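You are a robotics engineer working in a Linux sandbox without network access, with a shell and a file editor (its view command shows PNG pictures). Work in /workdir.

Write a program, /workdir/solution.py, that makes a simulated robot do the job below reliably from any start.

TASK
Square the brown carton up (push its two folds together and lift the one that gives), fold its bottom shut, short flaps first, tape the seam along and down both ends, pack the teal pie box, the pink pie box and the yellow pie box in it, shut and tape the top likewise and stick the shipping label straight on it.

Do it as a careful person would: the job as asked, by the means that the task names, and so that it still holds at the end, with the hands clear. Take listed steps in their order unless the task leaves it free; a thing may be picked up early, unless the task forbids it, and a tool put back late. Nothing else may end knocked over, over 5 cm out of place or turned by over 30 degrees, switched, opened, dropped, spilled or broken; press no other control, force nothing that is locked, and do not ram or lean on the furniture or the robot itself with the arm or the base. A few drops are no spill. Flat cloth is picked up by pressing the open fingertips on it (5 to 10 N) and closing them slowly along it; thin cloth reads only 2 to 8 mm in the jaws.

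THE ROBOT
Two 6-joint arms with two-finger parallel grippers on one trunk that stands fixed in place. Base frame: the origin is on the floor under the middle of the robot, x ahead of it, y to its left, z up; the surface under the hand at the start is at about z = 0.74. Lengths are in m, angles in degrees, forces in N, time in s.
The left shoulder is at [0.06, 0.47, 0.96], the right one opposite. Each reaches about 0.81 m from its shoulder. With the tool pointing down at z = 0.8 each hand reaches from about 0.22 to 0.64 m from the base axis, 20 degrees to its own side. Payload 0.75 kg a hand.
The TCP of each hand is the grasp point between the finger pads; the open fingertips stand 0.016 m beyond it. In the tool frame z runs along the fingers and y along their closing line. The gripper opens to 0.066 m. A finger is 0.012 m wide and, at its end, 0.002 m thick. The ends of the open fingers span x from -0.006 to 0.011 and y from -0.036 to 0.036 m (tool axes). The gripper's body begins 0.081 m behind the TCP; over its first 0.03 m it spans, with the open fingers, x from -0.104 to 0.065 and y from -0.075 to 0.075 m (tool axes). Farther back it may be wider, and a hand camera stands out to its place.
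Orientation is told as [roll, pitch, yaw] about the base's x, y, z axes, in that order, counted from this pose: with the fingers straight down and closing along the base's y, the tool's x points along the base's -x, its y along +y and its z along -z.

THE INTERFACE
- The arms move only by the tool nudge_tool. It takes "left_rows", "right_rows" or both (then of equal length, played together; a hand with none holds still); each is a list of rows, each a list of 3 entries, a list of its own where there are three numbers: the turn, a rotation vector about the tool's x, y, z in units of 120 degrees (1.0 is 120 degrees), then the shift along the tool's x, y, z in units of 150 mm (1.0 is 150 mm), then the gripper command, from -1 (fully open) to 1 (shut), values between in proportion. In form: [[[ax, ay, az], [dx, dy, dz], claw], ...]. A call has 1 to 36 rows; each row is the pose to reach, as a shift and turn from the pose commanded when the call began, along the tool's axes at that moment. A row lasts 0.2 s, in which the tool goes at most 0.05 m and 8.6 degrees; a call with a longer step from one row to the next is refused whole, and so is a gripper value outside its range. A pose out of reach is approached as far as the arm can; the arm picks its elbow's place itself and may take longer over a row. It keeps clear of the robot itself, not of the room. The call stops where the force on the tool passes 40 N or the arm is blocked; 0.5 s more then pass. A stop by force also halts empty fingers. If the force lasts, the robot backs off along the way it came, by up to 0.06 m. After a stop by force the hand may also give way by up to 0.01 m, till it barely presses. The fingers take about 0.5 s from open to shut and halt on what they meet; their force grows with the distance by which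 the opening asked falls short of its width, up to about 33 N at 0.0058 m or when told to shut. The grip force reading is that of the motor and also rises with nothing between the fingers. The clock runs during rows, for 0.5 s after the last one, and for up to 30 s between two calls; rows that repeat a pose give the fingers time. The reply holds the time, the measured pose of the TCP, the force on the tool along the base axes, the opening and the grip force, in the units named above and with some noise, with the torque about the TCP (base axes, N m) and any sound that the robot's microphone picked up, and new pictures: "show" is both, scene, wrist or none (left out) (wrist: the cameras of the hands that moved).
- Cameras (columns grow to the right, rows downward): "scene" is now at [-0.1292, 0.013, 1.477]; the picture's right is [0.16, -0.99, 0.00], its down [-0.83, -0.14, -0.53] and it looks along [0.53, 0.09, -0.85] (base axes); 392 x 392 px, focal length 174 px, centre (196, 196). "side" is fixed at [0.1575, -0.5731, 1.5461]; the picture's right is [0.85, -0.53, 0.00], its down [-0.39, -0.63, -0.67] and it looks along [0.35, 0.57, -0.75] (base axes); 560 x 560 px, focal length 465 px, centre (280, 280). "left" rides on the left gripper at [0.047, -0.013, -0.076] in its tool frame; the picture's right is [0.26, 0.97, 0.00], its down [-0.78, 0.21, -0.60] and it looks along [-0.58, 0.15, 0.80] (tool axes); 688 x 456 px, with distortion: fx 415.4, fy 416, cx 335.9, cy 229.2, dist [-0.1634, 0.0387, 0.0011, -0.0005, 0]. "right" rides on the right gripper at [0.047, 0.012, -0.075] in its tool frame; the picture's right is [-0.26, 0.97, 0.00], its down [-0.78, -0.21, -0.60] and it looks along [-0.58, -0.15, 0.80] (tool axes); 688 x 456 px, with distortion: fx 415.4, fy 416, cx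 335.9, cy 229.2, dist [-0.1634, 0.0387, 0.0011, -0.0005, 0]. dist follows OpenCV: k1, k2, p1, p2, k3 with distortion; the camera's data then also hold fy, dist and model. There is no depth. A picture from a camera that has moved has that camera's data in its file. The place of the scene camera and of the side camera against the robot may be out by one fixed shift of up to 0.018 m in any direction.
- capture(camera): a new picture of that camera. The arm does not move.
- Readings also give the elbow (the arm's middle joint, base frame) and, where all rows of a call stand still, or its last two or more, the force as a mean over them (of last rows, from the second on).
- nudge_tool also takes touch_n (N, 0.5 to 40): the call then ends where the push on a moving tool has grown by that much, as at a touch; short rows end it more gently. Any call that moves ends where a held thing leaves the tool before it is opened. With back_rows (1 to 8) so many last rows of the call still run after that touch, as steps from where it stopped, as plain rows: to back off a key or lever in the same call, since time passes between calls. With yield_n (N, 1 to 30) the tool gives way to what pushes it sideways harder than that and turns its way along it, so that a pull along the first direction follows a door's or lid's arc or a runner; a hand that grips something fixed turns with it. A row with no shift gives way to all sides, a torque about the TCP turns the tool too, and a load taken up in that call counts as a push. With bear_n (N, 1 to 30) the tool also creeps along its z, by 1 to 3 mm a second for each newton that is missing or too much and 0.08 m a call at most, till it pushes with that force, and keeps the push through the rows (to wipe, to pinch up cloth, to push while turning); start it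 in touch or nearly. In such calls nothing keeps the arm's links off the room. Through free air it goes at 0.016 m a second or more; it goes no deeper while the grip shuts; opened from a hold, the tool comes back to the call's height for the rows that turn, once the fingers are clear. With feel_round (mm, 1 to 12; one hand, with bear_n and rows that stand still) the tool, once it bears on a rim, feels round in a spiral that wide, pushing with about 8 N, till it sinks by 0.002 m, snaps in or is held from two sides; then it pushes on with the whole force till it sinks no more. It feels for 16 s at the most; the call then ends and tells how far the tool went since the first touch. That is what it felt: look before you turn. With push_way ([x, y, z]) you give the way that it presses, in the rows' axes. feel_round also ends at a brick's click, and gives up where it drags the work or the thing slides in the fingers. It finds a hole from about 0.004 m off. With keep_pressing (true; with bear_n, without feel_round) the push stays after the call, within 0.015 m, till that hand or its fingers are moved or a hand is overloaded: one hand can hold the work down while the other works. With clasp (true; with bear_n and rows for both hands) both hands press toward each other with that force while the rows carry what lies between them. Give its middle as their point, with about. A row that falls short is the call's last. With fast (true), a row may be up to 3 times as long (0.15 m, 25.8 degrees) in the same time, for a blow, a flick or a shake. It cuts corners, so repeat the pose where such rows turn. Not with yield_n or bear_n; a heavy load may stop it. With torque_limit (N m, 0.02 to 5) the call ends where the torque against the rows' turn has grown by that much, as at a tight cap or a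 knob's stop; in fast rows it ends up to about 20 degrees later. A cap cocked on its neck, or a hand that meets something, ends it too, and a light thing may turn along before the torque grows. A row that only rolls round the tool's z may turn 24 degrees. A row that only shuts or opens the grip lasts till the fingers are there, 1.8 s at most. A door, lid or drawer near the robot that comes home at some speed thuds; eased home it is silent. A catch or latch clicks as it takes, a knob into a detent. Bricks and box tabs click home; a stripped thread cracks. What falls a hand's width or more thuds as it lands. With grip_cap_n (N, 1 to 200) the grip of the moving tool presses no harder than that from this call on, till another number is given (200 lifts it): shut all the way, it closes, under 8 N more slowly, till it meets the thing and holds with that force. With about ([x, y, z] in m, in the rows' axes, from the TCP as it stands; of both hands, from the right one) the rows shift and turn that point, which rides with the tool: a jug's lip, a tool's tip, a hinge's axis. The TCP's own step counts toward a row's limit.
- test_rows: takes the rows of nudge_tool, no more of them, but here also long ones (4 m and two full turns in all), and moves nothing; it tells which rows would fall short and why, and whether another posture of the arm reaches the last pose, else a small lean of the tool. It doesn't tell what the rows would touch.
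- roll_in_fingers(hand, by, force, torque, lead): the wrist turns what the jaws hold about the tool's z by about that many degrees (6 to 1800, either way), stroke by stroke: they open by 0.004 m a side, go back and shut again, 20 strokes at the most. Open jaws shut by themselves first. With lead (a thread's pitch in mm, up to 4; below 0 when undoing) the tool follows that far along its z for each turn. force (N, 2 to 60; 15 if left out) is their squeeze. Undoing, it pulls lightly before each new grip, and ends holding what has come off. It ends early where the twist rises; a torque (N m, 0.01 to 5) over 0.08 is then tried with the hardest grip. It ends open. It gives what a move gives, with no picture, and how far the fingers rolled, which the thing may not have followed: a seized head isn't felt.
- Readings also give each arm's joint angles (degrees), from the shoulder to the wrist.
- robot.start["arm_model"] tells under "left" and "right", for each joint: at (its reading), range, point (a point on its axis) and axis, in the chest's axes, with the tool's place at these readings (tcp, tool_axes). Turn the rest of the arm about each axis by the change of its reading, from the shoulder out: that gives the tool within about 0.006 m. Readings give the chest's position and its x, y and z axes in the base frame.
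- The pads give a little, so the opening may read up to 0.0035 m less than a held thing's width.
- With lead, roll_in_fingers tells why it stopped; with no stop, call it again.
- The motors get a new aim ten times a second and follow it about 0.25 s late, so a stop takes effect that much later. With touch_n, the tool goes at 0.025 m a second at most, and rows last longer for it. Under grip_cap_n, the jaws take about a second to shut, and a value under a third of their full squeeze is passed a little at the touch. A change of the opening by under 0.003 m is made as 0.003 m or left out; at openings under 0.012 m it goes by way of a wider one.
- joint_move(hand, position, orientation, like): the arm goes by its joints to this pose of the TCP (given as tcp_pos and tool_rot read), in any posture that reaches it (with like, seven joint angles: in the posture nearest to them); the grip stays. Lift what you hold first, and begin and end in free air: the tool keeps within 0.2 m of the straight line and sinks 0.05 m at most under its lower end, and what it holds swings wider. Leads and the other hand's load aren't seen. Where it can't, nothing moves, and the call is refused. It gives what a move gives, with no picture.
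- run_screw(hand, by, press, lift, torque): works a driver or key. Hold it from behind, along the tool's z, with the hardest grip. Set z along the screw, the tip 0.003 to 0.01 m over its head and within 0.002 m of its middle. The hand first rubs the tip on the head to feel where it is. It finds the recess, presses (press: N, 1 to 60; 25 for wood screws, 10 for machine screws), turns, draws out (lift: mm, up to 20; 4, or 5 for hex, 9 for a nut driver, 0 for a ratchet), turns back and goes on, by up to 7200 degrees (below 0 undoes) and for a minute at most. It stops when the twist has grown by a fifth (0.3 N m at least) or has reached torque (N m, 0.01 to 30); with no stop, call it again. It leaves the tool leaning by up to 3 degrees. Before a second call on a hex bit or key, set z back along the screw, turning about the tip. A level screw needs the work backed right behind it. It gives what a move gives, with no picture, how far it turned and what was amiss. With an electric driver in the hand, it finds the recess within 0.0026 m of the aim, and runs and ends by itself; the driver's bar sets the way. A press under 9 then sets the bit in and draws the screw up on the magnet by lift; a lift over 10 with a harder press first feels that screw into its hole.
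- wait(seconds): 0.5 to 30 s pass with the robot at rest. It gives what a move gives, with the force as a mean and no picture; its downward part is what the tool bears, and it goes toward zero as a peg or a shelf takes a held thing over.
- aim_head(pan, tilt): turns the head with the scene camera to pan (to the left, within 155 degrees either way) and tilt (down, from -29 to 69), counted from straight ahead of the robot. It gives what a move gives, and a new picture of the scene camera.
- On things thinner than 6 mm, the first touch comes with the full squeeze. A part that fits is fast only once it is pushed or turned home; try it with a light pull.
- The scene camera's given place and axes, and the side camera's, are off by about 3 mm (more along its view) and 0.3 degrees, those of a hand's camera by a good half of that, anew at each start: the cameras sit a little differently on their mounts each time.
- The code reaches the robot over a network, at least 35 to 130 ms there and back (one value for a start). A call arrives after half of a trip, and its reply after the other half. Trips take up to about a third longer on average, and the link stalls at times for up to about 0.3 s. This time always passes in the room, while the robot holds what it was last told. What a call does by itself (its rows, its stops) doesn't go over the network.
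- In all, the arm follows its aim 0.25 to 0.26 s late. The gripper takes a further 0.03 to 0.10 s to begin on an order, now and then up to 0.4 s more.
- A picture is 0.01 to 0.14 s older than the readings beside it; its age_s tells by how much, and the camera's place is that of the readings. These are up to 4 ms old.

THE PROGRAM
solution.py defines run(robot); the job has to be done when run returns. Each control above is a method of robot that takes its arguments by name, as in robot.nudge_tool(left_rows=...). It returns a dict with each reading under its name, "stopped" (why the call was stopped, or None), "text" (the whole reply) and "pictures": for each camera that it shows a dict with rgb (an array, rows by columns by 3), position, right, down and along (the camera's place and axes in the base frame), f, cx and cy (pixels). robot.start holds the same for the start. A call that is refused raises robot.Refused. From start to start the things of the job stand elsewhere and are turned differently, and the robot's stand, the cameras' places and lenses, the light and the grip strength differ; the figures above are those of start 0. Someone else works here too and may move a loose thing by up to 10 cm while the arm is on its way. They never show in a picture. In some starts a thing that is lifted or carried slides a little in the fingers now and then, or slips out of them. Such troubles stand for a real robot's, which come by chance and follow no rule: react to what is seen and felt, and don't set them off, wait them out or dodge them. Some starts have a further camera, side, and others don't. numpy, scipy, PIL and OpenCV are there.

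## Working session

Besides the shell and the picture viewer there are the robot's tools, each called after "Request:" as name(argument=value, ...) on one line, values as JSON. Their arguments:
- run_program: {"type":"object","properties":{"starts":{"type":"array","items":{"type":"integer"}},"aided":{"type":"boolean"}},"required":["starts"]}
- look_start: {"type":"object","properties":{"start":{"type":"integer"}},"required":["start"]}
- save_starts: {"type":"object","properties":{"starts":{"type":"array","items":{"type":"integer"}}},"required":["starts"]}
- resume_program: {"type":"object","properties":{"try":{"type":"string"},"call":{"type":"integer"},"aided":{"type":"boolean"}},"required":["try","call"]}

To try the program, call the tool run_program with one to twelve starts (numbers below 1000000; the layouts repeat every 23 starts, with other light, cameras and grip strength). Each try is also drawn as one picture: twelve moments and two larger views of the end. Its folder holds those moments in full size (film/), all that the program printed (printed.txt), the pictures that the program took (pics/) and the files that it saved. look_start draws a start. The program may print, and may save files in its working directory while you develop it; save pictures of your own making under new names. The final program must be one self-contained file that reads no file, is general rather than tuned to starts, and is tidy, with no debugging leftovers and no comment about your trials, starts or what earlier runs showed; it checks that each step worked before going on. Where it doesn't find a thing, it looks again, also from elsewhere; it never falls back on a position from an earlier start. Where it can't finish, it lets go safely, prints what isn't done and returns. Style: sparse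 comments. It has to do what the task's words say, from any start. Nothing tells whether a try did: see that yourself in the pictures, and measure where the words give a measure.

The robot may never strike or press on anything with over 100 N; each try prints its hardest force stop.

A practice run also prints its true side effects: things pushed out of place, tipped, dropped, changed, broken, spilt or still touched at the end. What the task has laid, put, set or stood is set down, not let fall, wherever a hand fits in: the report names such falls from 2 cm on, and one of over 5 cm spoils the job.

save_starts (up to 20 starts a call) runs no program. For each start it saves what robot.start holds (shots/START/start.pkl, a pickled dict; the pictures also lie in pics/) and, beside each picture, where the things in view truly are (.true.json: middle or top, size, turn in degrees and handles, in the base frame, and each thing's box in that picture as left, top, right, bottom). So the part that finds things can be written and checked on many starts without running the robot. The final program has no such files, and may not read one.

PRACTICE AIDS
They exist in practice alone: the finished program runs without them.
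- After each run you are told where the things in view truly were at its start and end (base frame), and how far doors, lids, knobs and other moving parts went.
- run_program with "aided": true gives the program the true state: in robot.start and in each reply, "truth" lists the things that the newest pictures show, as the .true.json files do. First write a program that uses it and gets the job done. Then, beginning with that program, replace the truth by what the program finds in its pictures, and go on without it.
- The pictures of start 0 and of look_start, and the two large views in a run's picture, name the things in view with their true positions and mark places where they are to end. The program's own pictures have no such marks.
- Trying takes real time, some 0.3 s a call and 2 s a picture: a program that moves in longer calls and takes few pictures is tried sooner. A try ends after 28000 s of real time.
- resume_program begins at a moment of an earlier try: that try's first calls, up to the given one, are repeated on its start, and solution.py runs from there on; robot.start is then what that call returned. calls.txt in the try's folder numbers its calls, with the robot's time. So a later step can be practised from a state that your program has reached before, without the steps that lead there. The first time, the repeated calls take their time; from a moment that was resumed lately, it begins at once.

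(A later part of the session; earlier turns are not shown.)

```bash
cd /workdir; cat dev/base.py dev/kin.py dev/vis.py dev/bot3.py
```

```text
import numpy as np, cv2, json, time, pickle
from scipy.spatial.transform import Rotation as Rot
np.set_printoptions(precision=4, suppress=True, linewidth=200)
R0 = np.diag([-1.0, 1.0, -1.0])
def rpy(r, p, y):
    return Rot.from_euler('xyz', [r, p, y], degrees=True).as_matrix() @ R0
def to_rpy(R):
    return Rot.from_matrix(R @ R0).as_euler('xyz', degrees=True)
def rv(R):
    return Rot.from_matrix(R).as_rotvec()
def ex(v):
    return Rot.from_rotvec(v).as_matrix()
def unit(v):
    v = np.asarray(v, float); return v / np.linalg.norm(v)
def axes(z, y):
    z = unit(z); y = np.asarray(y, float); y = unit(y - z * (y @ z))
    return np.column_stack([np.cross(y, z), y, z])
H = ('left', 'right')
def cam_pose(h, at, dirn, dist, up):
    c = np.array([0.047, -0.013 if h == 'left' else 0.012, -0.076]); sg = 1 if h == 'left' else -1
    al = unit([-0.58, 0.15 * sg, 0.80]); ri = unit([0.26 * sg, 0.97, 0]); ri = unit(ri - al * (ri @ al)); dn = np.cross(al, ri)
    a = unit(dirn); d = -np.array(up, float); d = unit(d - a * (d @ a)); r = np.cross(d, a)
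    R = np.column_stack([r, d, a]) @ np.column_stack([ri, dn, al]).T
    return np.array(at) - a * dist - R @ c, R
def rz(t): c, s = np.cos(t), np.sin(t); return np.array([[c, -s, 0], [s, c, 0], [0, 0, 1]])
def ry(t): c, s = np.cos(t), np.sin(t); return np.array([[c, 0, s], [0, 1, 0], [-s, 0, c]])
def rx(t): c, s = np.cos(t), np.sin(t); return np.array([[1, 0, 0], [0, c, -s], [0, s, c]])
def q6(q): return np.radians(np.array(q)[[0, 1, 3, 4, 5, 6]])
def wrap(a): return (a + np.pi) % (2 * np.pi) - np.pi
class Arm:
    def __init__(s, m, chest=(0, 0, 0.96)):
        s.rng = q6(m['range']); s.sg = np.sign(m['axis'][0][2]); s.sh = np.array(m['point'][1]) + chest
        s.up = np.array([0.05955, 0, 0.3]); s.fore = 0.3; s.hand = 0.1998
    def fk(s, q, full=False):
        A = rz(s.sg * q[0]) @ ry(q[1]); el = s.sh + A @ s.up
        B = A @ ry(q[2]); w = el + B[:, 2] * s.fore
        R = B @ rz(s.sg * q[3]) @ ry(q[4]) @ rz(s.sg * q[5])
        p = w + R[:, 2] * s.hand
        return (p, R, el, w) if full else (p, R)
    def joints(s, q):
        _, R, el, w = s.fk(q, True); A = rz(s.sg * q[0]); C = A @ ry(q[1] + q[2]) @ rz(s.sg * q[3])
        return np.array([s.sg * A[:, 2], A[:, 1], A[:, 1], s.sg * C[:, 2], C[:, 1], s.sg * R[:, 2]]), np.array([s.sh, s.sh, el, w, w, w])
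    def ik(s, p, R, near):
        """Returns the joints and the margin to the nearest limit (rad; below 0 when out of reach)."""
        d = p - R[:, 2] * s.hand - s.sh; r = np.hypot(d[0], d[1]); L = np.hypot(r, d[2])
        a = np.linalg.norm(s.up); bend = np.arctan2(s.up[0], s.up[2])
        c = (L * L - a * a - s.fore ** 2) / (2 * a * s.fore); e = np.arccos(np.clip(c, -1, 1))
        az = np.arctan2(d[1], d[0])
        q2 = np.arctan2(r, d[2]) - np.arctan2(s.fore * np.sin(e), a + s.fore * np.cos(e)) - bend; q3 = e + bend
        W = (rz(az) @ ry(q2 + q3)).T @ R
        q5 = np.arccos(np.clip(W[2, 2], -1, 1)); best = None
        for f in (1, -1):
            q4 = np.arctan2(f * W[1, 2], f * W[0, 2]); V = (rz(q4) @ ry(f * q5)).T @ W
            q = np.array([s.sg * az, q2, q3, s.sg * q4, f * q5, s.sg * np.arctan2(V[1, 0], V[0, 0])])
            q[[3, 5]] = near[[3, 5]] + wrap(q[[3, 5]] - near[[3, 5]])
            k = np.abs(q - near)[3:].sum()
            if best is None or k < best[0]: best = (k, q)
        q = best[1]
        return q, min((q - s.rng[:, 0]).min(), (s.rng[:, 1] - q).min(), e if c < 1 else (1 - c) * 5)
class Cam:
    """Pinhole camera with OpenCV distortion; R's columns are right, down, along."""
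    def __init__(s, pic):
        s.p = np.array(pic['position'], float)
        u, _, vt = np.linalg.svd(np.column_stack([pic['right'], pic['down'], pic['along']])); s.R = u @ vt
        s.f = np.array([pic['f'], pic.get('fy', pic['f'])]); s.c = np.array([pic['cx'], pic['cy']]) - 0.5
        s.d = np.array(pic['dist'], float) if pic.get('dist') is not None else np.zeros(5)
        s.rgb = pic['rgb']
    def pix(s, X):
        z = np.maximum(X[..., 2:], 1e-3); x = X[..., :2] / z
        r2 = np.minimum((x ** 2).sum(-1, keepdims=True), 2.0); k1, k2, p1, p2, k3 = s.d
        a, b = x[..., :1], x[..., 1:]
        t = np.concatenate([2 * p1 * a * b + p2 * (r2 + 2 * a * a), p1 * (r2 + 2 * b * b) + 2 * p2 * a * b], -1)
        return (x * (1 + r2 * (k1 + r2 * (k2 + r2 * k3))) + t) * s.f + s.c
    def proj(s, P):
        return s.pix((np.asarray(P, float) - s.p) @ s.R)
    def ray(s, uv):
        uv = np.asarray(uv, float); x = (uv - s.c) / s.f
        for _ in range(12):
            x = x + (uv - s.pix(np.concatenate([x, np.ones_like(x[..., :1])], -1))) / s.f
        return np.concatenate([x, np.ones_like(x[..., :1])], -1) @ s.R.T
    def on(s, uv, z):
        r = s.ray(uv); return s.p + r * ((z - s.p[2]) / r[..., 2:])
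def bil(img, uv):
    m = uv.astype(np.float32); sh = m.shape[:-1]; m = m.reshape(-1, m.shape[-2], 2)
    o = cv2.remap(img, m[..., 0], m[..., 1], cv2.INTER_LINEAR, borderMode=cv2.BORDER_REPLICATE)
    return o.reshape(sh + img.shape[2:])
DRY = globals().get('DRY', False)
LOG = open('log.txt', 'w')
def log(*a):
    print(*a, file=LOG, flush=True)
DQ = {'left': [-0.39, -0.03, -0.22, -0.22, 1.79, 1.26], 'right': [0.57, 0.32, -0.4, -1.32, 0.01, -2.37]}
CM = {'left': [-2.7, 1.4, 0.3], 'right': [-1.8, -0.2, 0]}
STIFF = np.array([50, 143, 166, 30, 37, 20.0])
DEAD = np.radians([0.16, 0.33, 0.27, 0.13, 0.14, 0.12])
Z = np.array([0, 0, 1.0])
O3 = np.zeros(3)
def op(w): return float(np.clip(1 - 2 * w / 0.066, -1, 1))
class Hand:
    def __init__(s, name, start):
        s.name = name; s.arm = Arm(start['arm_model'][name])
        s.dq = np.radians(DQ[name]); s.mount = np.array(CM[name]) / 1000
        s.note(start); s.q = s.qm + s.dq; s.cmd = s.raw
        s.way = np.zeros(6); s.bias = np.zeros(6); s.w = 0.066; s.F = O3; s.load = 0.0; s.load_at = O3
    def note(s, r):
        n = s.name; s.raw = np.array(r[n + '_tcp_pos']), rpy(*r[n + '_tool_rot'])
        s.qm = s.arm.ik(*s.raw, q6(r[n + '_joint angles']))[0] if abs(r[n + '_joint angles'][5]) > 15 else q6(r[n + '_joint angles'])
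        s.p, s.R = s.arm.fk(s.qm + s.dq); s.width = r[n + '_width']; s.force = np.array(r[n + '_wrist_force']); s.grip = r[n + '_grasp_force']
    @property
    def aim(s): return s.arm.fk(s.q)
    def give(s, q, F):
        p, R, el, w = s.arm.fk(q, True); ax, at = s.arm.joints(q)
        def tq(pt, f, n): return np.where(np.arange(6) < n, (np.cross(pt - at, f) * ax).sum(1), 0)
        g = 0.42 * 9.81 * Z
        t = tq(s.arm.sh + 0.88 * (el - s.arm.sh), 0.79 * g, 2) + tq(el + 0.62 * (w - el), 0.74 * g, 3) + tq(w + 0.45 * (p - w), 0.54 * g, 6)
        return (t + tq(p, F, 6) + tq(p + R @ s.load_at, s.load * Z, 6)) / STIFF
    def order(s, q):
        g = s.give(q, s.F); return q - s.dq + g + 0.95 * (DEAD + 0.42 * abs(g)) * s.way + s.bias
class Bot:
    n = 0
    def __init__(s, robot, state=None):
        s.r = robot; s.last = robot.start
        if state: s.__dict__.update(state)
        else: s.h = {h: Hand(h, robot.start) for h in H}
        globals()['BOT'] = s
        s.L, s.R = s.h['left'], s.h['right']; s.note(robot.start); s.n -= 1
    def note(s, r):
        s.last = r; s.n += 1
        for h in s.h.values(): h.note(r)
        return r
    def jmove(s, name, p, R, then=()):
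        h = s.h[name]; q = solve(h, p, R, then); h.way = np.sign(q - h.q); h.bias = np.zeros(6); h.F = O3
        qc = h.order(q); cp, cR = h.arm.fk(qc)
        s.note(s.r.joint_move(hand=name, position=cp.tolist(), orientation=to_rpy(cR).tolist(), like=np.insert(np.degrees(qc), 2, 0).tolist()))
        h.q = q; h.cmd = (cp, cR)
    def play(s, paths, **kw):
        """paths: for each hand a list of (position, rotation, opening, force) or (joints, opening, force)."""
        n = max(len(p) for p in paths.values()); Q = {}; QQ = {a: [] for a in paths}
        for name, path in paths.items():
            h = s.h[name]; Q[name] = [np.r_[h.arm.ik(*h.cmd, h.q)[0], h.w]]
            for it in path + path[-1:] * (n - len(path)):
                if len(it) == 4:
                    q, m = h.arm.ik(it[0], it[1], h.q)
                    if m < 0 and not DRY: log('UNREACH', name, it[0].round(3), to_rpy(it[1]).round(), round(m, 3), np.degrees(q).round())
                else: q = it[0]
                h.way = np.clip(h.way + (q - h.q) / 0.002, -1, 1); h.q, h.w, h.F = q, it[-2], np.array(it[-1], float)
                QQ[name].append((q, h.w)); Q[name].append(np.r_[h.order(q), h.w])
        rows = []
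        if DRY: s.r.check(s, QQ, n)
        for i in range(n):
            k = 1
            while True:
                P = {a: [(*s.h[a].arm.fk(v[:6]), Q[a][i + 1][6]) for v in np.linspace(Q[a][i], Q[a][i + 1], k + 1)] for a in Q}
                if all(np.linalg.norm(u[0] - v[0]) < 0.048 and np.linalg.norm(rv(u[1].T @ v[1])) < 0.145 for p in P.values() for u, v in zip(p, p[1:])) and all(abs(Q[a][i + 1] - Q[a][i]).max() < 0.25 * k for a in Q): break
                k += 1
            if k > 3: log('JUMP', i, k, [np.degrees(Q[a][i + 1][:6]).round() for a in Q])
            rows += [{a: P[a][j] for a in Q} for j in range(1, k + 1)]
        for i in range(0, len(rows), 36):
            part = rows[i:i + 36]; args = {}
            for a in Q:
                cp, cR = s.h[a].cmd
                args[a + '_rows'] = [[(np.degrees(rv(cR.T @ r[a][1])) / 120).tolist(), (cR.T @ (r[a][0] - cp) / 0.15).tolist(), op(r[a][2])] for r in part]
                s.h[a].cmd = part[-1][a][:2]
            r = s.note(s.r.nudge_tool(**args, **kw))
            extra = [l for l in r['text'].split('\n') if l and not l.startswith(('left', 'right', 'chest', 'head', 't:', 'pictures'))]
            if extra: log('TEXT', extra)
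            if r['stopped']:
                log('STOP', r['stopped'])
                for a in Q:
                    h = s.h[a]; h.q = h.qm + h.dq; h.cmd = h.arm.fk(h.qm + h.give(h.q, O3)); h.way = h.way * 0; h.bias = h.bias * 0
                return False
        return True
    def go(s, step=0.035, turn=7, hold=0, kw={}, **t):
        """Straight lines; each target is a dict with any of p, R, w, F."""
        n = 1; T = {}
        for a, v in t.items():
            h = s.h[a]; cp, cR = h.aim
            p = np.array(v.get('p', cp), float) + v.get('by', O3); R = v.get('R', cR)
            T[a] = (cp, cR, p, rv(cR.T @ R), v.get('w', h.w), h.F, np.array(v.get('F', h.F), float))
            n = max(n, int(np.ceil(np.linalg.norm(p - cp) / step)), int(np.ceil(np.degrees(np.linalg.norm(T[a][3])) / turn)), int(np.ceil(np.linalg.norm(T[a][6] - h.F) / 2)))
        ks = list(np.arange(1, n + 1) / n) + [1] * hold
        return s.play({a: [(cp + (p - cp) * k, cR @ ex(w * k), c, f0 + (f1 - f0) * k) for k in ks] for a, (cp, cR, p, w, c, f0, f1) in T.items()}, **kw)
    def jgo(s, **t):
        Q = {a: solve(s.h[a], v['p'], v['R'], v.get('then', ())) for a, v in t.items()}
        n = max(int(np.ceil(abs(Q[a] - s.h[a].q).max() / 0.1)) for a in t) + 1
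        return s.play({a: [(q, v.get('w', s.h[a].w), O3) for q in np.linspace(s.h[a].q, Q[a], n + 1)[1:]] for a, v in t.items()})
    def settle(s, *names, tol=0.0015, tries=3):
        for _ in range(tries):
            todo = [a for a in names if np.linalg.norm(s.h[a].p - s.h[a].aim[0]) > tol]
            if not todo: break
            for a in todo:
                h = s.h[a]; e = h.q - h.dq - h.qm; big = abs(e) > 0.0015
                h.bias = h.bias + e * big * (h.way * np.sign(e) > 0.9); h.way = np.where(big, np.sign(e), h.way)
            s.play({a: [(s.h[a].q, s.h[a].w, s.h[a].F)] * 2 for a in todo})
    def wait(s, t): s.note(s.r.wait(seconds=t))
    def cap(s, cam, tag=None):
        r = s.last = s.r.capture(camera=cam); s.n += 1; c = Cam(r['pictures'][cam])
        if cam in H:
            h = s.h[cam]; D = h.R @ h.raw[1].T; c.p = h.p + D @ (c.p - h.raw[0]) + h.R @ h.mount; c.R = D @ c.R
        if tag:
            pickle.dump((c.__dict__, r.get('truth'), {a: (h.p, h.R) for a, h in s.h.items()}), open('%s.pkl' % tag, 'wb'))
        return c
    def show(s, tag, hs=H, q=False):
        for a in hs:
            h = s.h[a]; cp, cR = h.aim
            log(tag, 'c%d' % s.n, a[0], 'p', h.p.round(3), 'dp', ((h.p - cp) * 1000).round(1), 'dq', np.degrees(h.qm + h.dq - h.q).round(1), 'F', h.force.round(), 'w', h.width, *(('q', np.degrees(h.qm).round().astype(int)) if q else ()))
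    def truth(s, *keys):
        for t in s.last.get('truth', []):
            if any(k in t['name'] for k in keys):
                log('  T', t['name'].replace('brown carton', 'C'), *[t[k] for k in ('centre', 'top', 'now') if k in t], *['%s %s' % (k, t[k]) for k in ('yaw', 'tilt') if k in t])
def solve(h, p, R, then=()):
    """The posture with most room to the limits that is near the present one."""
    best = None
    for n4 in (-1.5, 0, 1.5):
        for n5 in (-1, 1):
            for n6 in (-2, 0, 2):
                q, m = h.arm.ik(np.array(p, float), R, np.array([0, 0, 0, n4, n5, n6]))
                u = q; room = lambda u: min((u - h.arm.rng[:, 0])[3:].min(), (h.arm.rng[:, 1] - u)[3:].min()); r = room(q)
                for d in then: u = h.arm.ik(d['p'], d['R'], u)[0]; r = min(r, room(u))
                k = np.abs(q - h.q).sum() + 30 * max(0, 0.4 - r) + 2 * max(0, abs(q[3]) - 1.6)
                if best is None or k < best[0]: best = (k, q, m)
    if best[2] < 0: log('UNREACH', h.name, p, to_rpy(R).round(), best[2])
    return best[1]
def keep(b, name):
    log('KEEP', name, 'call', b.n)
    pickle.dump({'n': b.n, 'h': {a: {k: v for k, v in h.__dict__.items() if k != 'arm'} for a, h in b.h.items()}}, open(name + '.state', 'wb'))
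def restore(robot, run, name):
    import glob
    st = pickle.load(open(glob.glob('/workdir/runs/%03d_*/%s.state' % (run, name))[0], 'rb')); am = pickle.load(open('/workdir/shots/22/start.pkl', 'rb'))['arm_model']
    for a, d in st['h'].items():
        h = st['h'][a] = Hand.__new__(Hand); h.__dict__.update(d); h.arm = Arm(am[a])
    if DRY:
        for a, h in st['h'].items():
            qc = h.order(h.q); robot.joint_move(a, h.cmd[0].tolist(), to_rpy(h.cmd[1]).tolist(), np.insert(np.degrees(qc), 2, 0).tolist())
        robot.start = robot.d
    return Bot(robot, st)
def ang(b, tag=''):
    T = {t['name'].replace('brown carton', '').strip(): t for t in b.last.get('truth', [])}
    s = ' '.join('%s=%.0f' % (''.join(w[0] for w in k.split()), t['now']) for k, t in sorted(T.items()) if 'now' in t and abs(t['now']) > 2.5)
    c = T.get('')
    log('   ', tag, s, *((c['centre'], c['yaw'], c['tilt']) if c else ()))
    return T
def tip(p, R, y=0.0, x=0.0, **k):
    return dict(p=np.array(p, float) - R @ [x, y, 0.017], R=R, **k)
def hd(a): return np.array([np.cos(np.radians(a)), np.sin(np.radians(a)), 0])
def lean(t,az,wide=False,sg=1):
    t=np.radians(t); d=hd(az); return axes(d*np.sin(t)-Z*np.cos(t),sg*(np.cross(Z,d) if wide else d*np.cos(t)+Z*np.sin(t)))
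def row(d,F=O3): return (d['p'],d['R'],d['w'],d.get('F',F))
```

```bash
cd /workdir; cat dev/st.py dev/e20.py dev/gun.py dev/geo.py
```

```text
def things(b,cams=('side',)):
    T={}
    for c in cams:
        b.cap(c); T.update({t['name'].replace('brown carton', '').strip(): t for t in b.last.get('truth', [])})
    return T
def straddle(W,A,th,w=None):
    t=np.radians(th); w=w or float(np.interp(th,[30,90],[0.036,0.06]))
    D=(w/2-0.0035/np.cos(t/2))/np.tan(t/2)
    R=A@lean(90-th/2,90,sg=1)
    return dict(p=W(0,0.21+0.15*np.cos(t),0.0035+0.15*np.sin(t))+R[:,2]*(D-0.017),R=R,w=w)
def frame(c,yaw):
    e,n=hd(yaw),hd(yaw+90); o=np.r_[c[:2],0.74]-0.105*e
    return (lambda x,s,h: o+n*x+e*s+Z*h), rz(np.radians(yaw+90))
def tp(b,tag,a='left'):
    h=b.h[a]; log(tag,'tip',((h.p+h.R[:,2]*0.017)*1000).round(1),'F',h.force.round())
def crack(b,c,yaw,top=105):
    W,A=frame(c,yaw); RL=A@lean(48,-3,sg=-1); RR=A@lean(45,90,sg=1); w=0.06; X=-0.065; S=0.125
    b.jmove('left',tip(W(-0.125,S,0.10),RL)['p'],RL); b.jmove('right',tip(W(X,0.375,0.08),RR,-w/2)['p'],RR)
    b.go(left=tip(W(-0.133,S,0.025),RL,w=0), right=tip(W(X,0.375,0.025),RR,-w/2,w=w))
    b.go(left=tip(W(-0.133,S,0.007),RL), right=tip(W(X,0.375,0.002),RR,-w/2),step=0.006,hold=1); tp(b,'a'); b.settle('left',tol=0.001); tp(b,'a')
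    for x in (-0.129,-0.125,-0.121):
        b.go(left=tip(W(x,S,0.007),RL),step=0.002,hold=1); tp(b,'b'); b.settle('left',tries=1)
    b.go(left=tip(W(-0.12,S,0.004),RL,F=A@[1,0,-8]),step=0.002,hold=1); tp(b,'press')
    b.go(right=tip(W(X,0.352,0.002),RR,-w/2),step=0.004)
    def P(a):
        r=np.interp(a,[0,30],[0.142,0.132]); a=np.radians(a)
        return tip(W(X,0.21+r*np.cos(a)+0.0035*np.sin(a),0.0035+r*np.sin(a)-0.0035*np.cos(a)),RR,-w/2,w=w)
    b.play({'right':[row(P(t)) for t in np.r_[np.linspace(1,top,21),np.linspace(top-5,38,10)]]}); tp(b,'held')
    b.go(right=dict(by=A@[0,-0.05,0.0]),left=dict(F=O3,by=A@[-0.005,0,0.008])); b.go(left=dict(by=A@[-0.01,0.03,0.08]))
def square(b,c,yaw,th,shift,top=152):
    W,A=frame(c,yaw); RL=A@lean(25,-90,True,1); t=np.radians(th); s0=0.014/np.tan(t)-0.005
    b.go(right=dict(by=A@[0.065,-shift,0.07]),left=dict(by=[0,0.05,0.08]))
    b.jgo(left=tip(W(0,-0.015,0.09),RL,w=0.06)); b.go(left=tip(W(0,-0.012,0.014),RL,x=-0.004),step=0.02)
    RL=A@lean(50,-90,True,1)
    b.go(left=tip(W(0,s0+shift,0.016),RL,x=-0.004),step=0.012); b.show('shift',['left'],q=True)
    T=things(b); ang(b); c,yaw=T['']['centre'],T['']['yaw']; W,A=frame(c,yaw)
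    s=straddle(W,A,th); b.go(right=dict(s,p=s['p']-s['R'][:,2]*0.05,w=0.06)); b.go(right=s,step=0.01)
    ts=np.linspace(th,92,12); rr=[straddle(W,A,t) for t in ts]
    b.play({'right':[row(d,1.5*d['R'][:,2]) for d in rr],'left':[row(tip(W(0,0.014/np.tan(np.radians(t))-0.004,0.016),RL,x=-0.004,w=0.06)) for t in ts]}); b.show('92'); b.cap('side'); ang(b)
    b.go(right=dict(F=[0,0,-4])); b.go(left=dict(by=A@[0,0.04,0.03])); b.go(left=dict(by=A@[-0.1,0.12,0.12])); ang(b)
    b.play({'right':[row(straddle(W,A,t),Z*-np.interp(t,[92,130],[4,1.5])) for t in np.linspace(92,top,13)]}); b.show('top',['right']); b.cap('side'); ang(b)
    b.play({'right':[row(straddle(W,A,t),Z*-np.interp(t,[92,130],[0,1])) for t in np.linspace(top,88,13)]}); ang(b)
    b.go(right=dict(by=A@[0,-0.04,0.04],F=O3)); b.cap('side'); ang(b)
def pose(b,cams=('side','scene'),dry=None):
    if DRY: return dry
    T=things(b,cams); g=lambda k: np.array(T[k]['centre'])
    # model positions in the carton frame, with shear
    th=np.radians(np.mean([T[k]['now'] for k in('left wall','right wall') if k in T] or [180-T['back wall']['now']])); e=np.array([-np.cos(th),np.sin(th),0])
    M={'':-0.0765*e,'back wall':0.0765*e,'left wall':np.array([0.1067,0,0]),'right wall':np.array([-0.1067,0,0])}
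    A,B=[],[]
    for k,m in M.items():
        if k in T: A.append(m); B.append(g(k))
        for end,sg in (('top',1),('bottom',-1)):
            f=(k.split()[0] if k else 'front')+' %s flap'%end
            if f in T:
                an=np.radians(T[f]['now']); n=unit(m*[0,1,0]) if k in('','back wall') else np.sign(m[0])*np.array([np.sin(th),np.cos(th),0])
                h=0.0505 if k in('','back wall') else 0.0465
                A.append(m+Z*sg*(h+0.038*np.cos(an))-n*0.038*np.sin(an)); B.append(g(f))
    A,B=np.array(A),np.array(B); r,res=Rot.align_vectors(B-B.mean(0),A-A.mean(0)); R=r.as_matrix(); c=B.mean(0)-R@A.mean(0)
    log('   pose',c,'a',R[:,0].round(2),'c',R[:,2].round(2),'th',np.degrees(th).round(),'res',round(res,4),' '.join('%s=%.0f'%(''.join(w[0] for w in k.split()),t['now']) for k,t in sorted(T.items()) if 'flap' in k and abs(t['now'])>2.5))
    return c,R,np.degrees(th)
def clasp_tool(c,R,sg,al,gap=0,F=0,up=1,off=O3):
    N=sg*R[:,0]; al=np.radians(al); z=-(N*np.cos(al)+R[:,1]*np.sin(al)); x=-up*R[:,1]; x=unit(x-z*(x@z))
    T=np.column_stack([x,np.cross(z,x),z]); reach=max(-(T@[u,0,0.017])@N for u in(-0.004,0.006))
    return dict(p=c+R@off+N*(0.1085+gap+reach)+(T[:,2]*0.017-N*(N@T[:,2])*0.017)*-1,R=T,w=0.064,F=-N*F)
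def carry(b,keys,F=3.5,up=1,off=O3):
    P={'left':[],'right':[]}
    for (c0,R0_,a0),(c1,R1,a1) in zip(keys,keys[1:]):
        w=rv(R1@R0_.T); n=int(max(np.linalg.norm(c1-c0)/0.015,np.degrees(np.linalg.norm(w))/4,np.abs(np.subtract(a1,a0)).max()/5))+1
        for k in np.arange(1,n+1)/n:
            for i,(h,sg) in enumerate((('left',1),('right',-1))):
                P[h].append(row(d:=clasp_tool(c0+(c1-c0)*k,ex(w*k)@R0_,sg,a0[i]+(a1[i]-a0[i])*k,0,F,up,off)))
    return b.play(P)
def both(c,R,al,**k): return dict(left=clasp_tool(c,R,1,al[0],**k),right=clasp_tool(c,R,-1,al[1],**k))
def standing(psi,inv): return np.column_stack([hd(psi),hd(psi-90 if inv else psi+90),-Z if inv else Z])
def pinch_tool(hinge,R,beta=0,deep=0.025,sg=1,w=0):
    """R: carton axes; the flap on the +b wall's bottom edge, bent outward by beta."""
    z=ex(R[:,0]*np.radians(beta))@R[:,2]; T=axes(z,sg*np.cross(z,R[:,0]))
    return dict(p=hinge-z*(0.076-deep),R=T,w=w)
def path(keys,f,step=0.02,turn=5):
    out=[]
    for k0,k1 in zip(keys,keys[1:]):
        k0,k1=np.array(k0,float),np.array(k1,float); a,c=f(*k0),f(*k1)
        n=int(max(np.linalg.norm(a['p']-c['p'])/step,np.degrees(np.linalg.norm(rv(a['R'].T@c['R'])))/turn))+1
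        out+=[f(*(k0+(k1-k0)*k)) for k in np.arange(1,n+1)/n]
    return out
def tumble(b,c,R,th,c2,psi,sg):
    hinge=c+R@[-0.075*np.cos(np.radians(th)),0.0767,-0.0505]; y0=np.degrees(np.arctan2(R[1,0],R[0,0])); R2=standing(psi,True); h2=c2+R2@[0,0.0767,-0.0505]
    def f(x,y,z,yaw,phi):
        return pinch_tool(np.array([x,y,z]),ex(hd(yaw)*np.radians(phi))@np.column_stack([hd(yaw),Z,hd(yaw-90)]),sg=sg)
    foot=h2+R2@[0,-0.1534,0.177]
    def roll(phi):
        Rr=ex(hd(psi)*np.radians(phi-90))@R2; return foot-Rr@[0,-0.1534,0.177]
    K=[(*hinge,y0,0),(*hinge+[0,0,0.05],y0,20),(*hinge+[0,0,0.085],y0,50),(*h2[:2],0.99,y0,90)]
    K2=[K[-1],(*h2[:2],0.99,psi,90),(*roll(75)+Z*0.015,psi,100),(*roll(78),psi,100),(*roll(84),psi,96),(*roll(90),psi,90)]
    P,P2=path(K,f),path(K2,f); d=f(*K[0]); z=d['R'][:,2]
    b.jmove('right',d['p']-z*0.06+Z*0.05,d['R'],then=P+P2); b.go(right=dict(p=d['p']-z*0.06,w=0.04)); b.go(right=dict(p=d['p']),step=0.015); b.go(right=dict(w=0),hold=3); b.show('pinch',['right'],q=True); pose(b)
    b.R.load=0.8; b.play({'right':[row(d) for d in P]}); b.show('hang',['right'],q=True); pose(b)
    b.play({'right':[row(d) for d in P2[:-8]]}); pose(b); b.play({'right':[row(d) for d in P2[-8:]]}); b.R.load=0; b.show('down',['right'],q=True); pose(b)
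    b.go(right=dict(w=0.03),hold=2); b.go(right=dict(by=Z*0.06))
def run(robot):
    b = restore(robot,27,'sq')
    c,R,th=pose(b,dry=(np.array([0.47,-0.168,0.818]),np.column_stack([hd(90),Z,hd(0)]),81))
    b.go(right=dict(by=[0,-0.02,0.06]))
    tumble(b,c,R,th,np.array([0.46,-0.12,0.8665]),-30,SG); pose(b); keep(b,'inv')
Z = np.array([0, 0, 1.0])
def hd(a): return np.array([np.cos(np.radians(a)), np.sin(np.radians(a)), 0])
def gunR(psi, phi):
    M = hd(psi); f = np.radians(phi)
    u = -Z * np.cos(f) - M * np.sin(f); v = -Z * np.sin(f) + M * np.cos(f)
    return np.column_stack([u, -v, np.cross(Z, M)])
GP, GR = np.array([-0.1957, 0.033, -0.0028]), rpy(0, -39, 0)
def hand(p, R): return np.array(p) + R @ GP, R @ GR
def take_gun(b, o=(0.6415, -0.52, 0.773)):
    p, R = np.array(o) + [-0.187, 0.033, -0.002], rpy(0, -10, 0)
    b.go(right=(p - R[:, 2] * 0.07 + Z * 0.04, R, op(0.05))); b.go(right=(p - R[:, 2] * 0.05,)); b.go(right=(p,), step=0.01, hold=2); b.show('at', ['right'])
    b.go(right=(p, R, 1), hold=4); b.show('grip', ['right']); b.cap('right', 'grip')
    b.go(right=(p + Z * 0.2,), step=0.015, hold=3); b.show('lift', ['right']); b.cap('right', 'lift'); b.truth('tape', rep=b.rep)
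def corners(x, y, z): return np.array([[a, b, c] for a in x for b in y for c in z]) / 1000
def hull(name, w=0.066):
    """Points on the outline of a gripper, in its tool frame."""
    h = w * 500; cam = (-33, 8) if name == 'left' else (-8, 33)
    return np.r_[corners([-4, 6], [-h - 2, h + 2], [17]), corners([-16, 17], [-h - 14, h + 14], [-14]), corners([-28, 28], [-h - 27, h + 27], [-45]), corners([-22, 22], [-76, -38, 0, 38, 76], [-72, -96]),
                 corners([35, 58], cam, [-68, -90]), corners([-120, -80, -40], [-24, 24], [-95, -135]), corners([-35, 35], [-35, 35], [-130, -175, -220])]
def box_gap(X, lo, hi):
    d = np.maximum(np.array(lo) - X, X - np.array(hi)); return np.linalg.norm(np.maximum(d, 0), axis=-1) + np.minimum(d.max(-1), 0)
ENV = dict(body=([-1, -1, 0], [0.18, 1, 0.84]), table=([0.2, -1, 0], [1, 1, 0.738]), pies=([0.25, 0.075, 0], [0.6, 0.4, 0.78]), feeder=([0.5, 0.04, 0], [0.78, 0.3, 0.815]), gun=([0.33, -0.6, 0], [0.68, -0.39, 0.8]), leaf=([0.72, -0.45, 0], [1, 0.05, 1.0]))
def limb(arm, name, q, w=0.066):
    p, R, el, wr = arm.fk(q, True); return p + hull(name, w) @ R.T, np.linspace(el, wr, 8)
def gaps(arm, name, q, w=0.066):
    G, F = limb(arm, name, q, w)
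    return {k: min(box_gap(G, *v).min(), box_gap(F, *v).min() - 0.03) for k, v in ENV.items()}
def apart(A, B):
    d = lambda U, V: np.linalg.norm(U[:, None] - V, axis=-1).min()
    return min(d(A[0], B[0]) - 0.012, d(A[0], B[1]) - 0.04, d(A[1], B[0]) - 0.04, d(A[1], B[1]) - 0.07)
```

```bash
cd /workdir; cat dev/dry.py dev/plan2.py dev/lay.py dev/body.py dev/mont.py mk.sh; cat start0/pics/000_side.json; ls runs; ls runs/029_start22 runs/029_start22/*/ | head -80
```

```text
# dry run of solution.py with an ideal robot
import pickle,sys,os,copy,numpy as np,warnings,traceback
warnings.simplefilter('ignore')
os.makedirs('/tmp/dry',exist_ok=True); src=open('/workdir/solution.py').read(); st=pickle.load(open('/workdir/shots/%s/start.pkl'%(sys.argv[1] if len(sys.argv)>1 else 22),'rb')); os.chdir('/tmp/dry')
G={'DRY':True}; exec(compile(src,'solution.py','exec'),G); K={'np':np}; exec(''.join(open('/workdir/dev/%s.py'%f).read() for f in('base','kin','geo')),K)
HH=('left','right')
class Fake:
    class Refused(Exception): pass
    def __init__(s):
        st['truth']=eval(open('/workdir/dev/drytruth.txt').read()); s.start=st; s.d=dict(st); s.d['text']=''; s.arm={h:K['Arm'](st['arm_model'][h]) for h in HH}; s.n=0
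    def check(s,b,QQ,n):
        worst={}
        def bad(key,v,lim):
            if v<lim: worst[key]=min(worst.get(key,9),round(float(v),3))
        for h in HH:
            arm=s.arm[h]
            for q,w in QQ.get(h,[]):
                bad(h[0]+'lim',min((q-arm.rng[:,0]).min(),(arm.rng[:,1]-q).min()),0.1); bad(h[0]+'straight',q[2]-0.196,0.3); bad(h[0]+'sing',abs(q[4]),0.12)
                for e,v in K['gaps'](arm,h,q,w).items(): bad(h[0]+e,v,-0.003 if e=='table' else 0.003)
        for i in range(n): bad('arms',K['apart'](*[K['limb'](s.arm[h],h,*(QQ[h][i] if h in QQ else (b.h[h].q,b.h[h].w))) for h in HH]),0.015)
        if worst:
            ln=[f for f in traceback.extract_stack() if f.filename=='solution.py' and f.name not in('play','go','jgo','settle')][-2:]
            print(*['%s:%s'%(f.name,src.split('\n')[f.lineno-1].strip()[:38]) for f in ln],worst)
    def nudge_tool(s,**k):
        d=s.d=dict(s.d)
        for h in HH:
            if h+'_rows' not in k: continue
            p0=np.array(d[h+'_tcp_pos']); R0=K['rpy'](*d[h+'_tool_rot']); q=K['q6'](d[h+'_joint angles'])
            for i,(a,t,c) in enumerate(k[h+'_rows']):
                p=p0+R0@np.array(t)*.15; R=R0@K['ex'](np.radians(np.array(a)*120)); q,m=s.arm[h].ik(p,R,q)
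            b=G['BOT'].h[h]; q=b.q-b.dq; p,R=s.arm[h].fk(q)
            d[h+'_tcp_pos']=p.tolist(); d[h+'_tool_rot']=K['to_rpy'](R).tolist(); d[h+'_joint angles']=np.degrees(np.insert(q,2,0)).tolist()
        return d
    def joint_move(s,hand,position,orientation,like):
        d=s.d=dict(s.d); d[hand+'_tcp_pos']=position; d[hand+'_tool_rot']=orientation; d[hand+'_joint angles']=like; return d
    def capture(s,camera): return s.d
    def wait(s,seconds): return s.d
    def aim_head(s,pan,tilt): return s.d
G['run'](Fake())
os.system('grep -E "UNREACH|JUMP" log.txt | head -4')
exec(''.join(open('/workdir/dev/%s.py'%f).read() for f in('base','kin','geo','gun')))
st=pickle.load(open('/workdir/shots/22/start.pkl','rb')); A=Arm(st['arm_model']['right'])
def test(c,psi,zt,ph=(-10,20,60,40)):
    M=hd(psi); c=np.r_[c,zt]; K=[(-0.121,-0.055,ph[0]),(-0.121,0.012,ph[0]),(0,0.012,ph[1]),(0.121,0.012,ph[2]),(0.121,-0.055,ph[2]),(0.121,-0.055,ph[3])]
    q=np.array([0,0,0,0,1,0.]); out=[]
    for s,h,f in K:
        q,m=A.ik(*hand(c+M*s+Z*h,gunR(psi,f)),q); out.append((q[2]-0.196 if m>=0 else m,min((q-A.rng[:,0]).min(),(A.rng[:,1]-q).min()),abs(q[4]),gaps(A,'right',q,0.02)['body'],*np.degrees(q[3:])))
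    return np.array(out)
for psi in (120,135,150,165,180):
  for c in ((0.43,-0.14),(0.47,-0.12),(0.5,-0.16)):
    s=''
    for zt in (0.92,0.847):
        o=test(c,psi,zt); s+=' | str %.2f lim %.2f sing %.2f body %.3f'%tuple(o[:,:4].min(0))
    print(psi,c,s)
print(test((0.43,-0.14),135,0.92).round(2))
import json,glob,numpy as np,pickle
def layout(s):
    T={}
    for f in sorted(glob.glob('/workdir/shots/%d/pics/*.true.json'%s)):
        d=json.load(open(f)); d=d if isinstance(d,list) else d.get('things',d.get('truth'))
        for t in d:
            k=t['name']
            if k=='pie box': k='pie%.3f%.3f'%tuple(t['centre'][:2])
            T[k]=t
    return T
if __name__=='__main__':
    print(json.dumps({k:v for k,v in layout(22).items() if 'carton ' not in k})[:2500])
    for s in range(23):
        T=layout(s); f=lambda k:'(%.2f %.2f %4.0f)'%(*T[k].get('centre',T[k].get('top'))[:2],T[k].get('yaw',0)) if k in T else '(--)'
        print(s,'C',f('brown carton'),'tray',f('order tray'),'feed',f('label feeder'),'tool',f('tool tray'),'gun',f('red tape gun'),'leaf',f('leaflet'),'pies',*[f(k) for k in T if k.startswith('pie')])
exec(open('/workdir/dev/base.py').read()+open('/workdir/dev/kin.py').read())
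P=pickle.load(open('/workdir/runs/026_start5/P.pkl','rb')); arm=Arm(pickle.load(open('/workdir/shots/5/start.pkl','rb'))['arm_model']['right'])
S=[(p,R,q,'body' in t) for p,R,q,t in P if 'body' in t or 'every' in t]
def box(x,y,z): return np.array([[a,b,c] for a in x for b in y for c in z])/1000
G=np.r_[box([-22,22],[-76,76],[-72,-96]),box([35,58],[-12,35],[-68,-90]),box([-120,-40],[-24,24],[-95,-135]),box([-5,5],[-35,35],[17]),box([-28,28],[-60,60],[-45])]
def sd(X,x0,z0):
    d=np.stack([X[...,0]-x0,X[...,2]-z0],-1); return np.linalg.norm(np.maximum(d,0),axis=-1)+np.minimum(d.max(-1),0)
A=np.array([p+G@R.T for p,R,q,c in S]); y=np.array([s[3] for s in S])
Wp=np.array([np.r_[np.linspace(arm.fk(q,True)[2],p-0.2*R[:,2],12),np.linspace(p-0.2*R[:,2],p-0.1*R[:,2],4)] for p,R,q,c in S])
res=[]
for x0 in np.arange(0.12,0.23,0.005):
  for z0 in np.arange(0.80,0.95,0.005):
    a=sd(A,x0,z0).min(1); w=sd(Wp,x0,z0).min(1)
    for m in np.arange(0,0.05,0.005):
      for r in np.arange(0.02,0.09,0.005):
        res.append((((np.minimum(a-m,w-r)<0)!=y).sum(),x0,z0,m,r))
res.sort(); print(len(S),y.sum()); print(np.array(res[:8]))
_,x0,z0,m,r=res[0]; a=sd(A,x0,z0).min(1)-m; w=sd(Wp,x0,z0).min(1)-r
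for i in np.where((np.minimum(a,w)<0)!=y)[0][:14]: print(y[i],a[i].round(3),w[i].round(3),Wp[i,11].round(3),S[i][0].round(3),np.degrees(S[i][2]).round())
import sys,glob,os
from PIL import Image, ImageDraw
# mont.py out cols width files...   (wrist pictures are turned upright)
out,cols,w=sys.argv[1],int(sys.argv[2]),int(sys.argv[3]); fs=sys.argv[4:]
ims=[]
for f in fs:
    im=Image.open(f).convert('RGB')
    if f.endswith(('left.png','right.png')) and os.environ.get('ROT','1')=='1': im=im.rotate(180)
    im=im.resize((w,int(im.height*w/im.width)),Image.LANCZOS); ImageDraw.Draw(im).text((3,3),os.path.basename(f),fill=(255,255,0)); ims.append(im)
rows=[ims[i:i+cols] for i in range(0,len(ims),cols)]
hs=[max(i.height for i in r) for r in rows]
W=Image.new('RGB',(w*cols,sum(hs))); y=0
for r,h in zip(rows,hs):
    for k,i in enumerate(r): W.paste(i,(k*w,y))
    y+=h
W.save(out)
#!/bin/sh
cd /workdir; cat "$@" > solution.py; python3 -m py_compile solution.py
{"position": [0.1575, -0.5731, 1.5461], "right": [0.8503, -0.5263, 0.0], "down": [-0.3922, -0.6336, -0.6669], "along": [0.351, 0.5671, -0.7451], "f": 465.1, "cx": 280.0, "cy": 280.0, "age_s": 0.096}003_start5
004_start21
005_start21
005_start22
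006_start22
007_start22
008_start22
009_start22
010_start22
011_start22
012_start22
013_start22
014_start22
015_start22
016_start22
017_start22
018_start22
019_start22
020_start22
021_start22
022_start22
023_start22
024_start22
024_start5
025_start5
026_start5
027_start22
028_start22
029_start22
runs/029_start22:
calls.txt
film
film.png
inv.state
log.txt
pics
printed.txt
solution.py

runs/029_start22/film/:
00_59s.png
01_59s.png
02_65s.png
03_65s.png
04_68s.png
05_73s.png
06_79s.png
07_79s.png
08_81s.png
09_81s.png
10_83s.png
11_84s.png

runs/029_start22/pics/:
045_side.json
045_side.png
046_side.json
046_side.png
047_scene.json
047_scene.png
054_side.json
054_side.png
055_scene.json
055_scene.png
057_side.json
057_side.png
058_scene.json
058_scene.png
061_side.json
061_side.png
062_scene.json
062_scene.png
064_side.json
064_side.png
065_scene.json
065_scene.png
068_side.json
068_side.png
069_scene.json
069_scene.png
```

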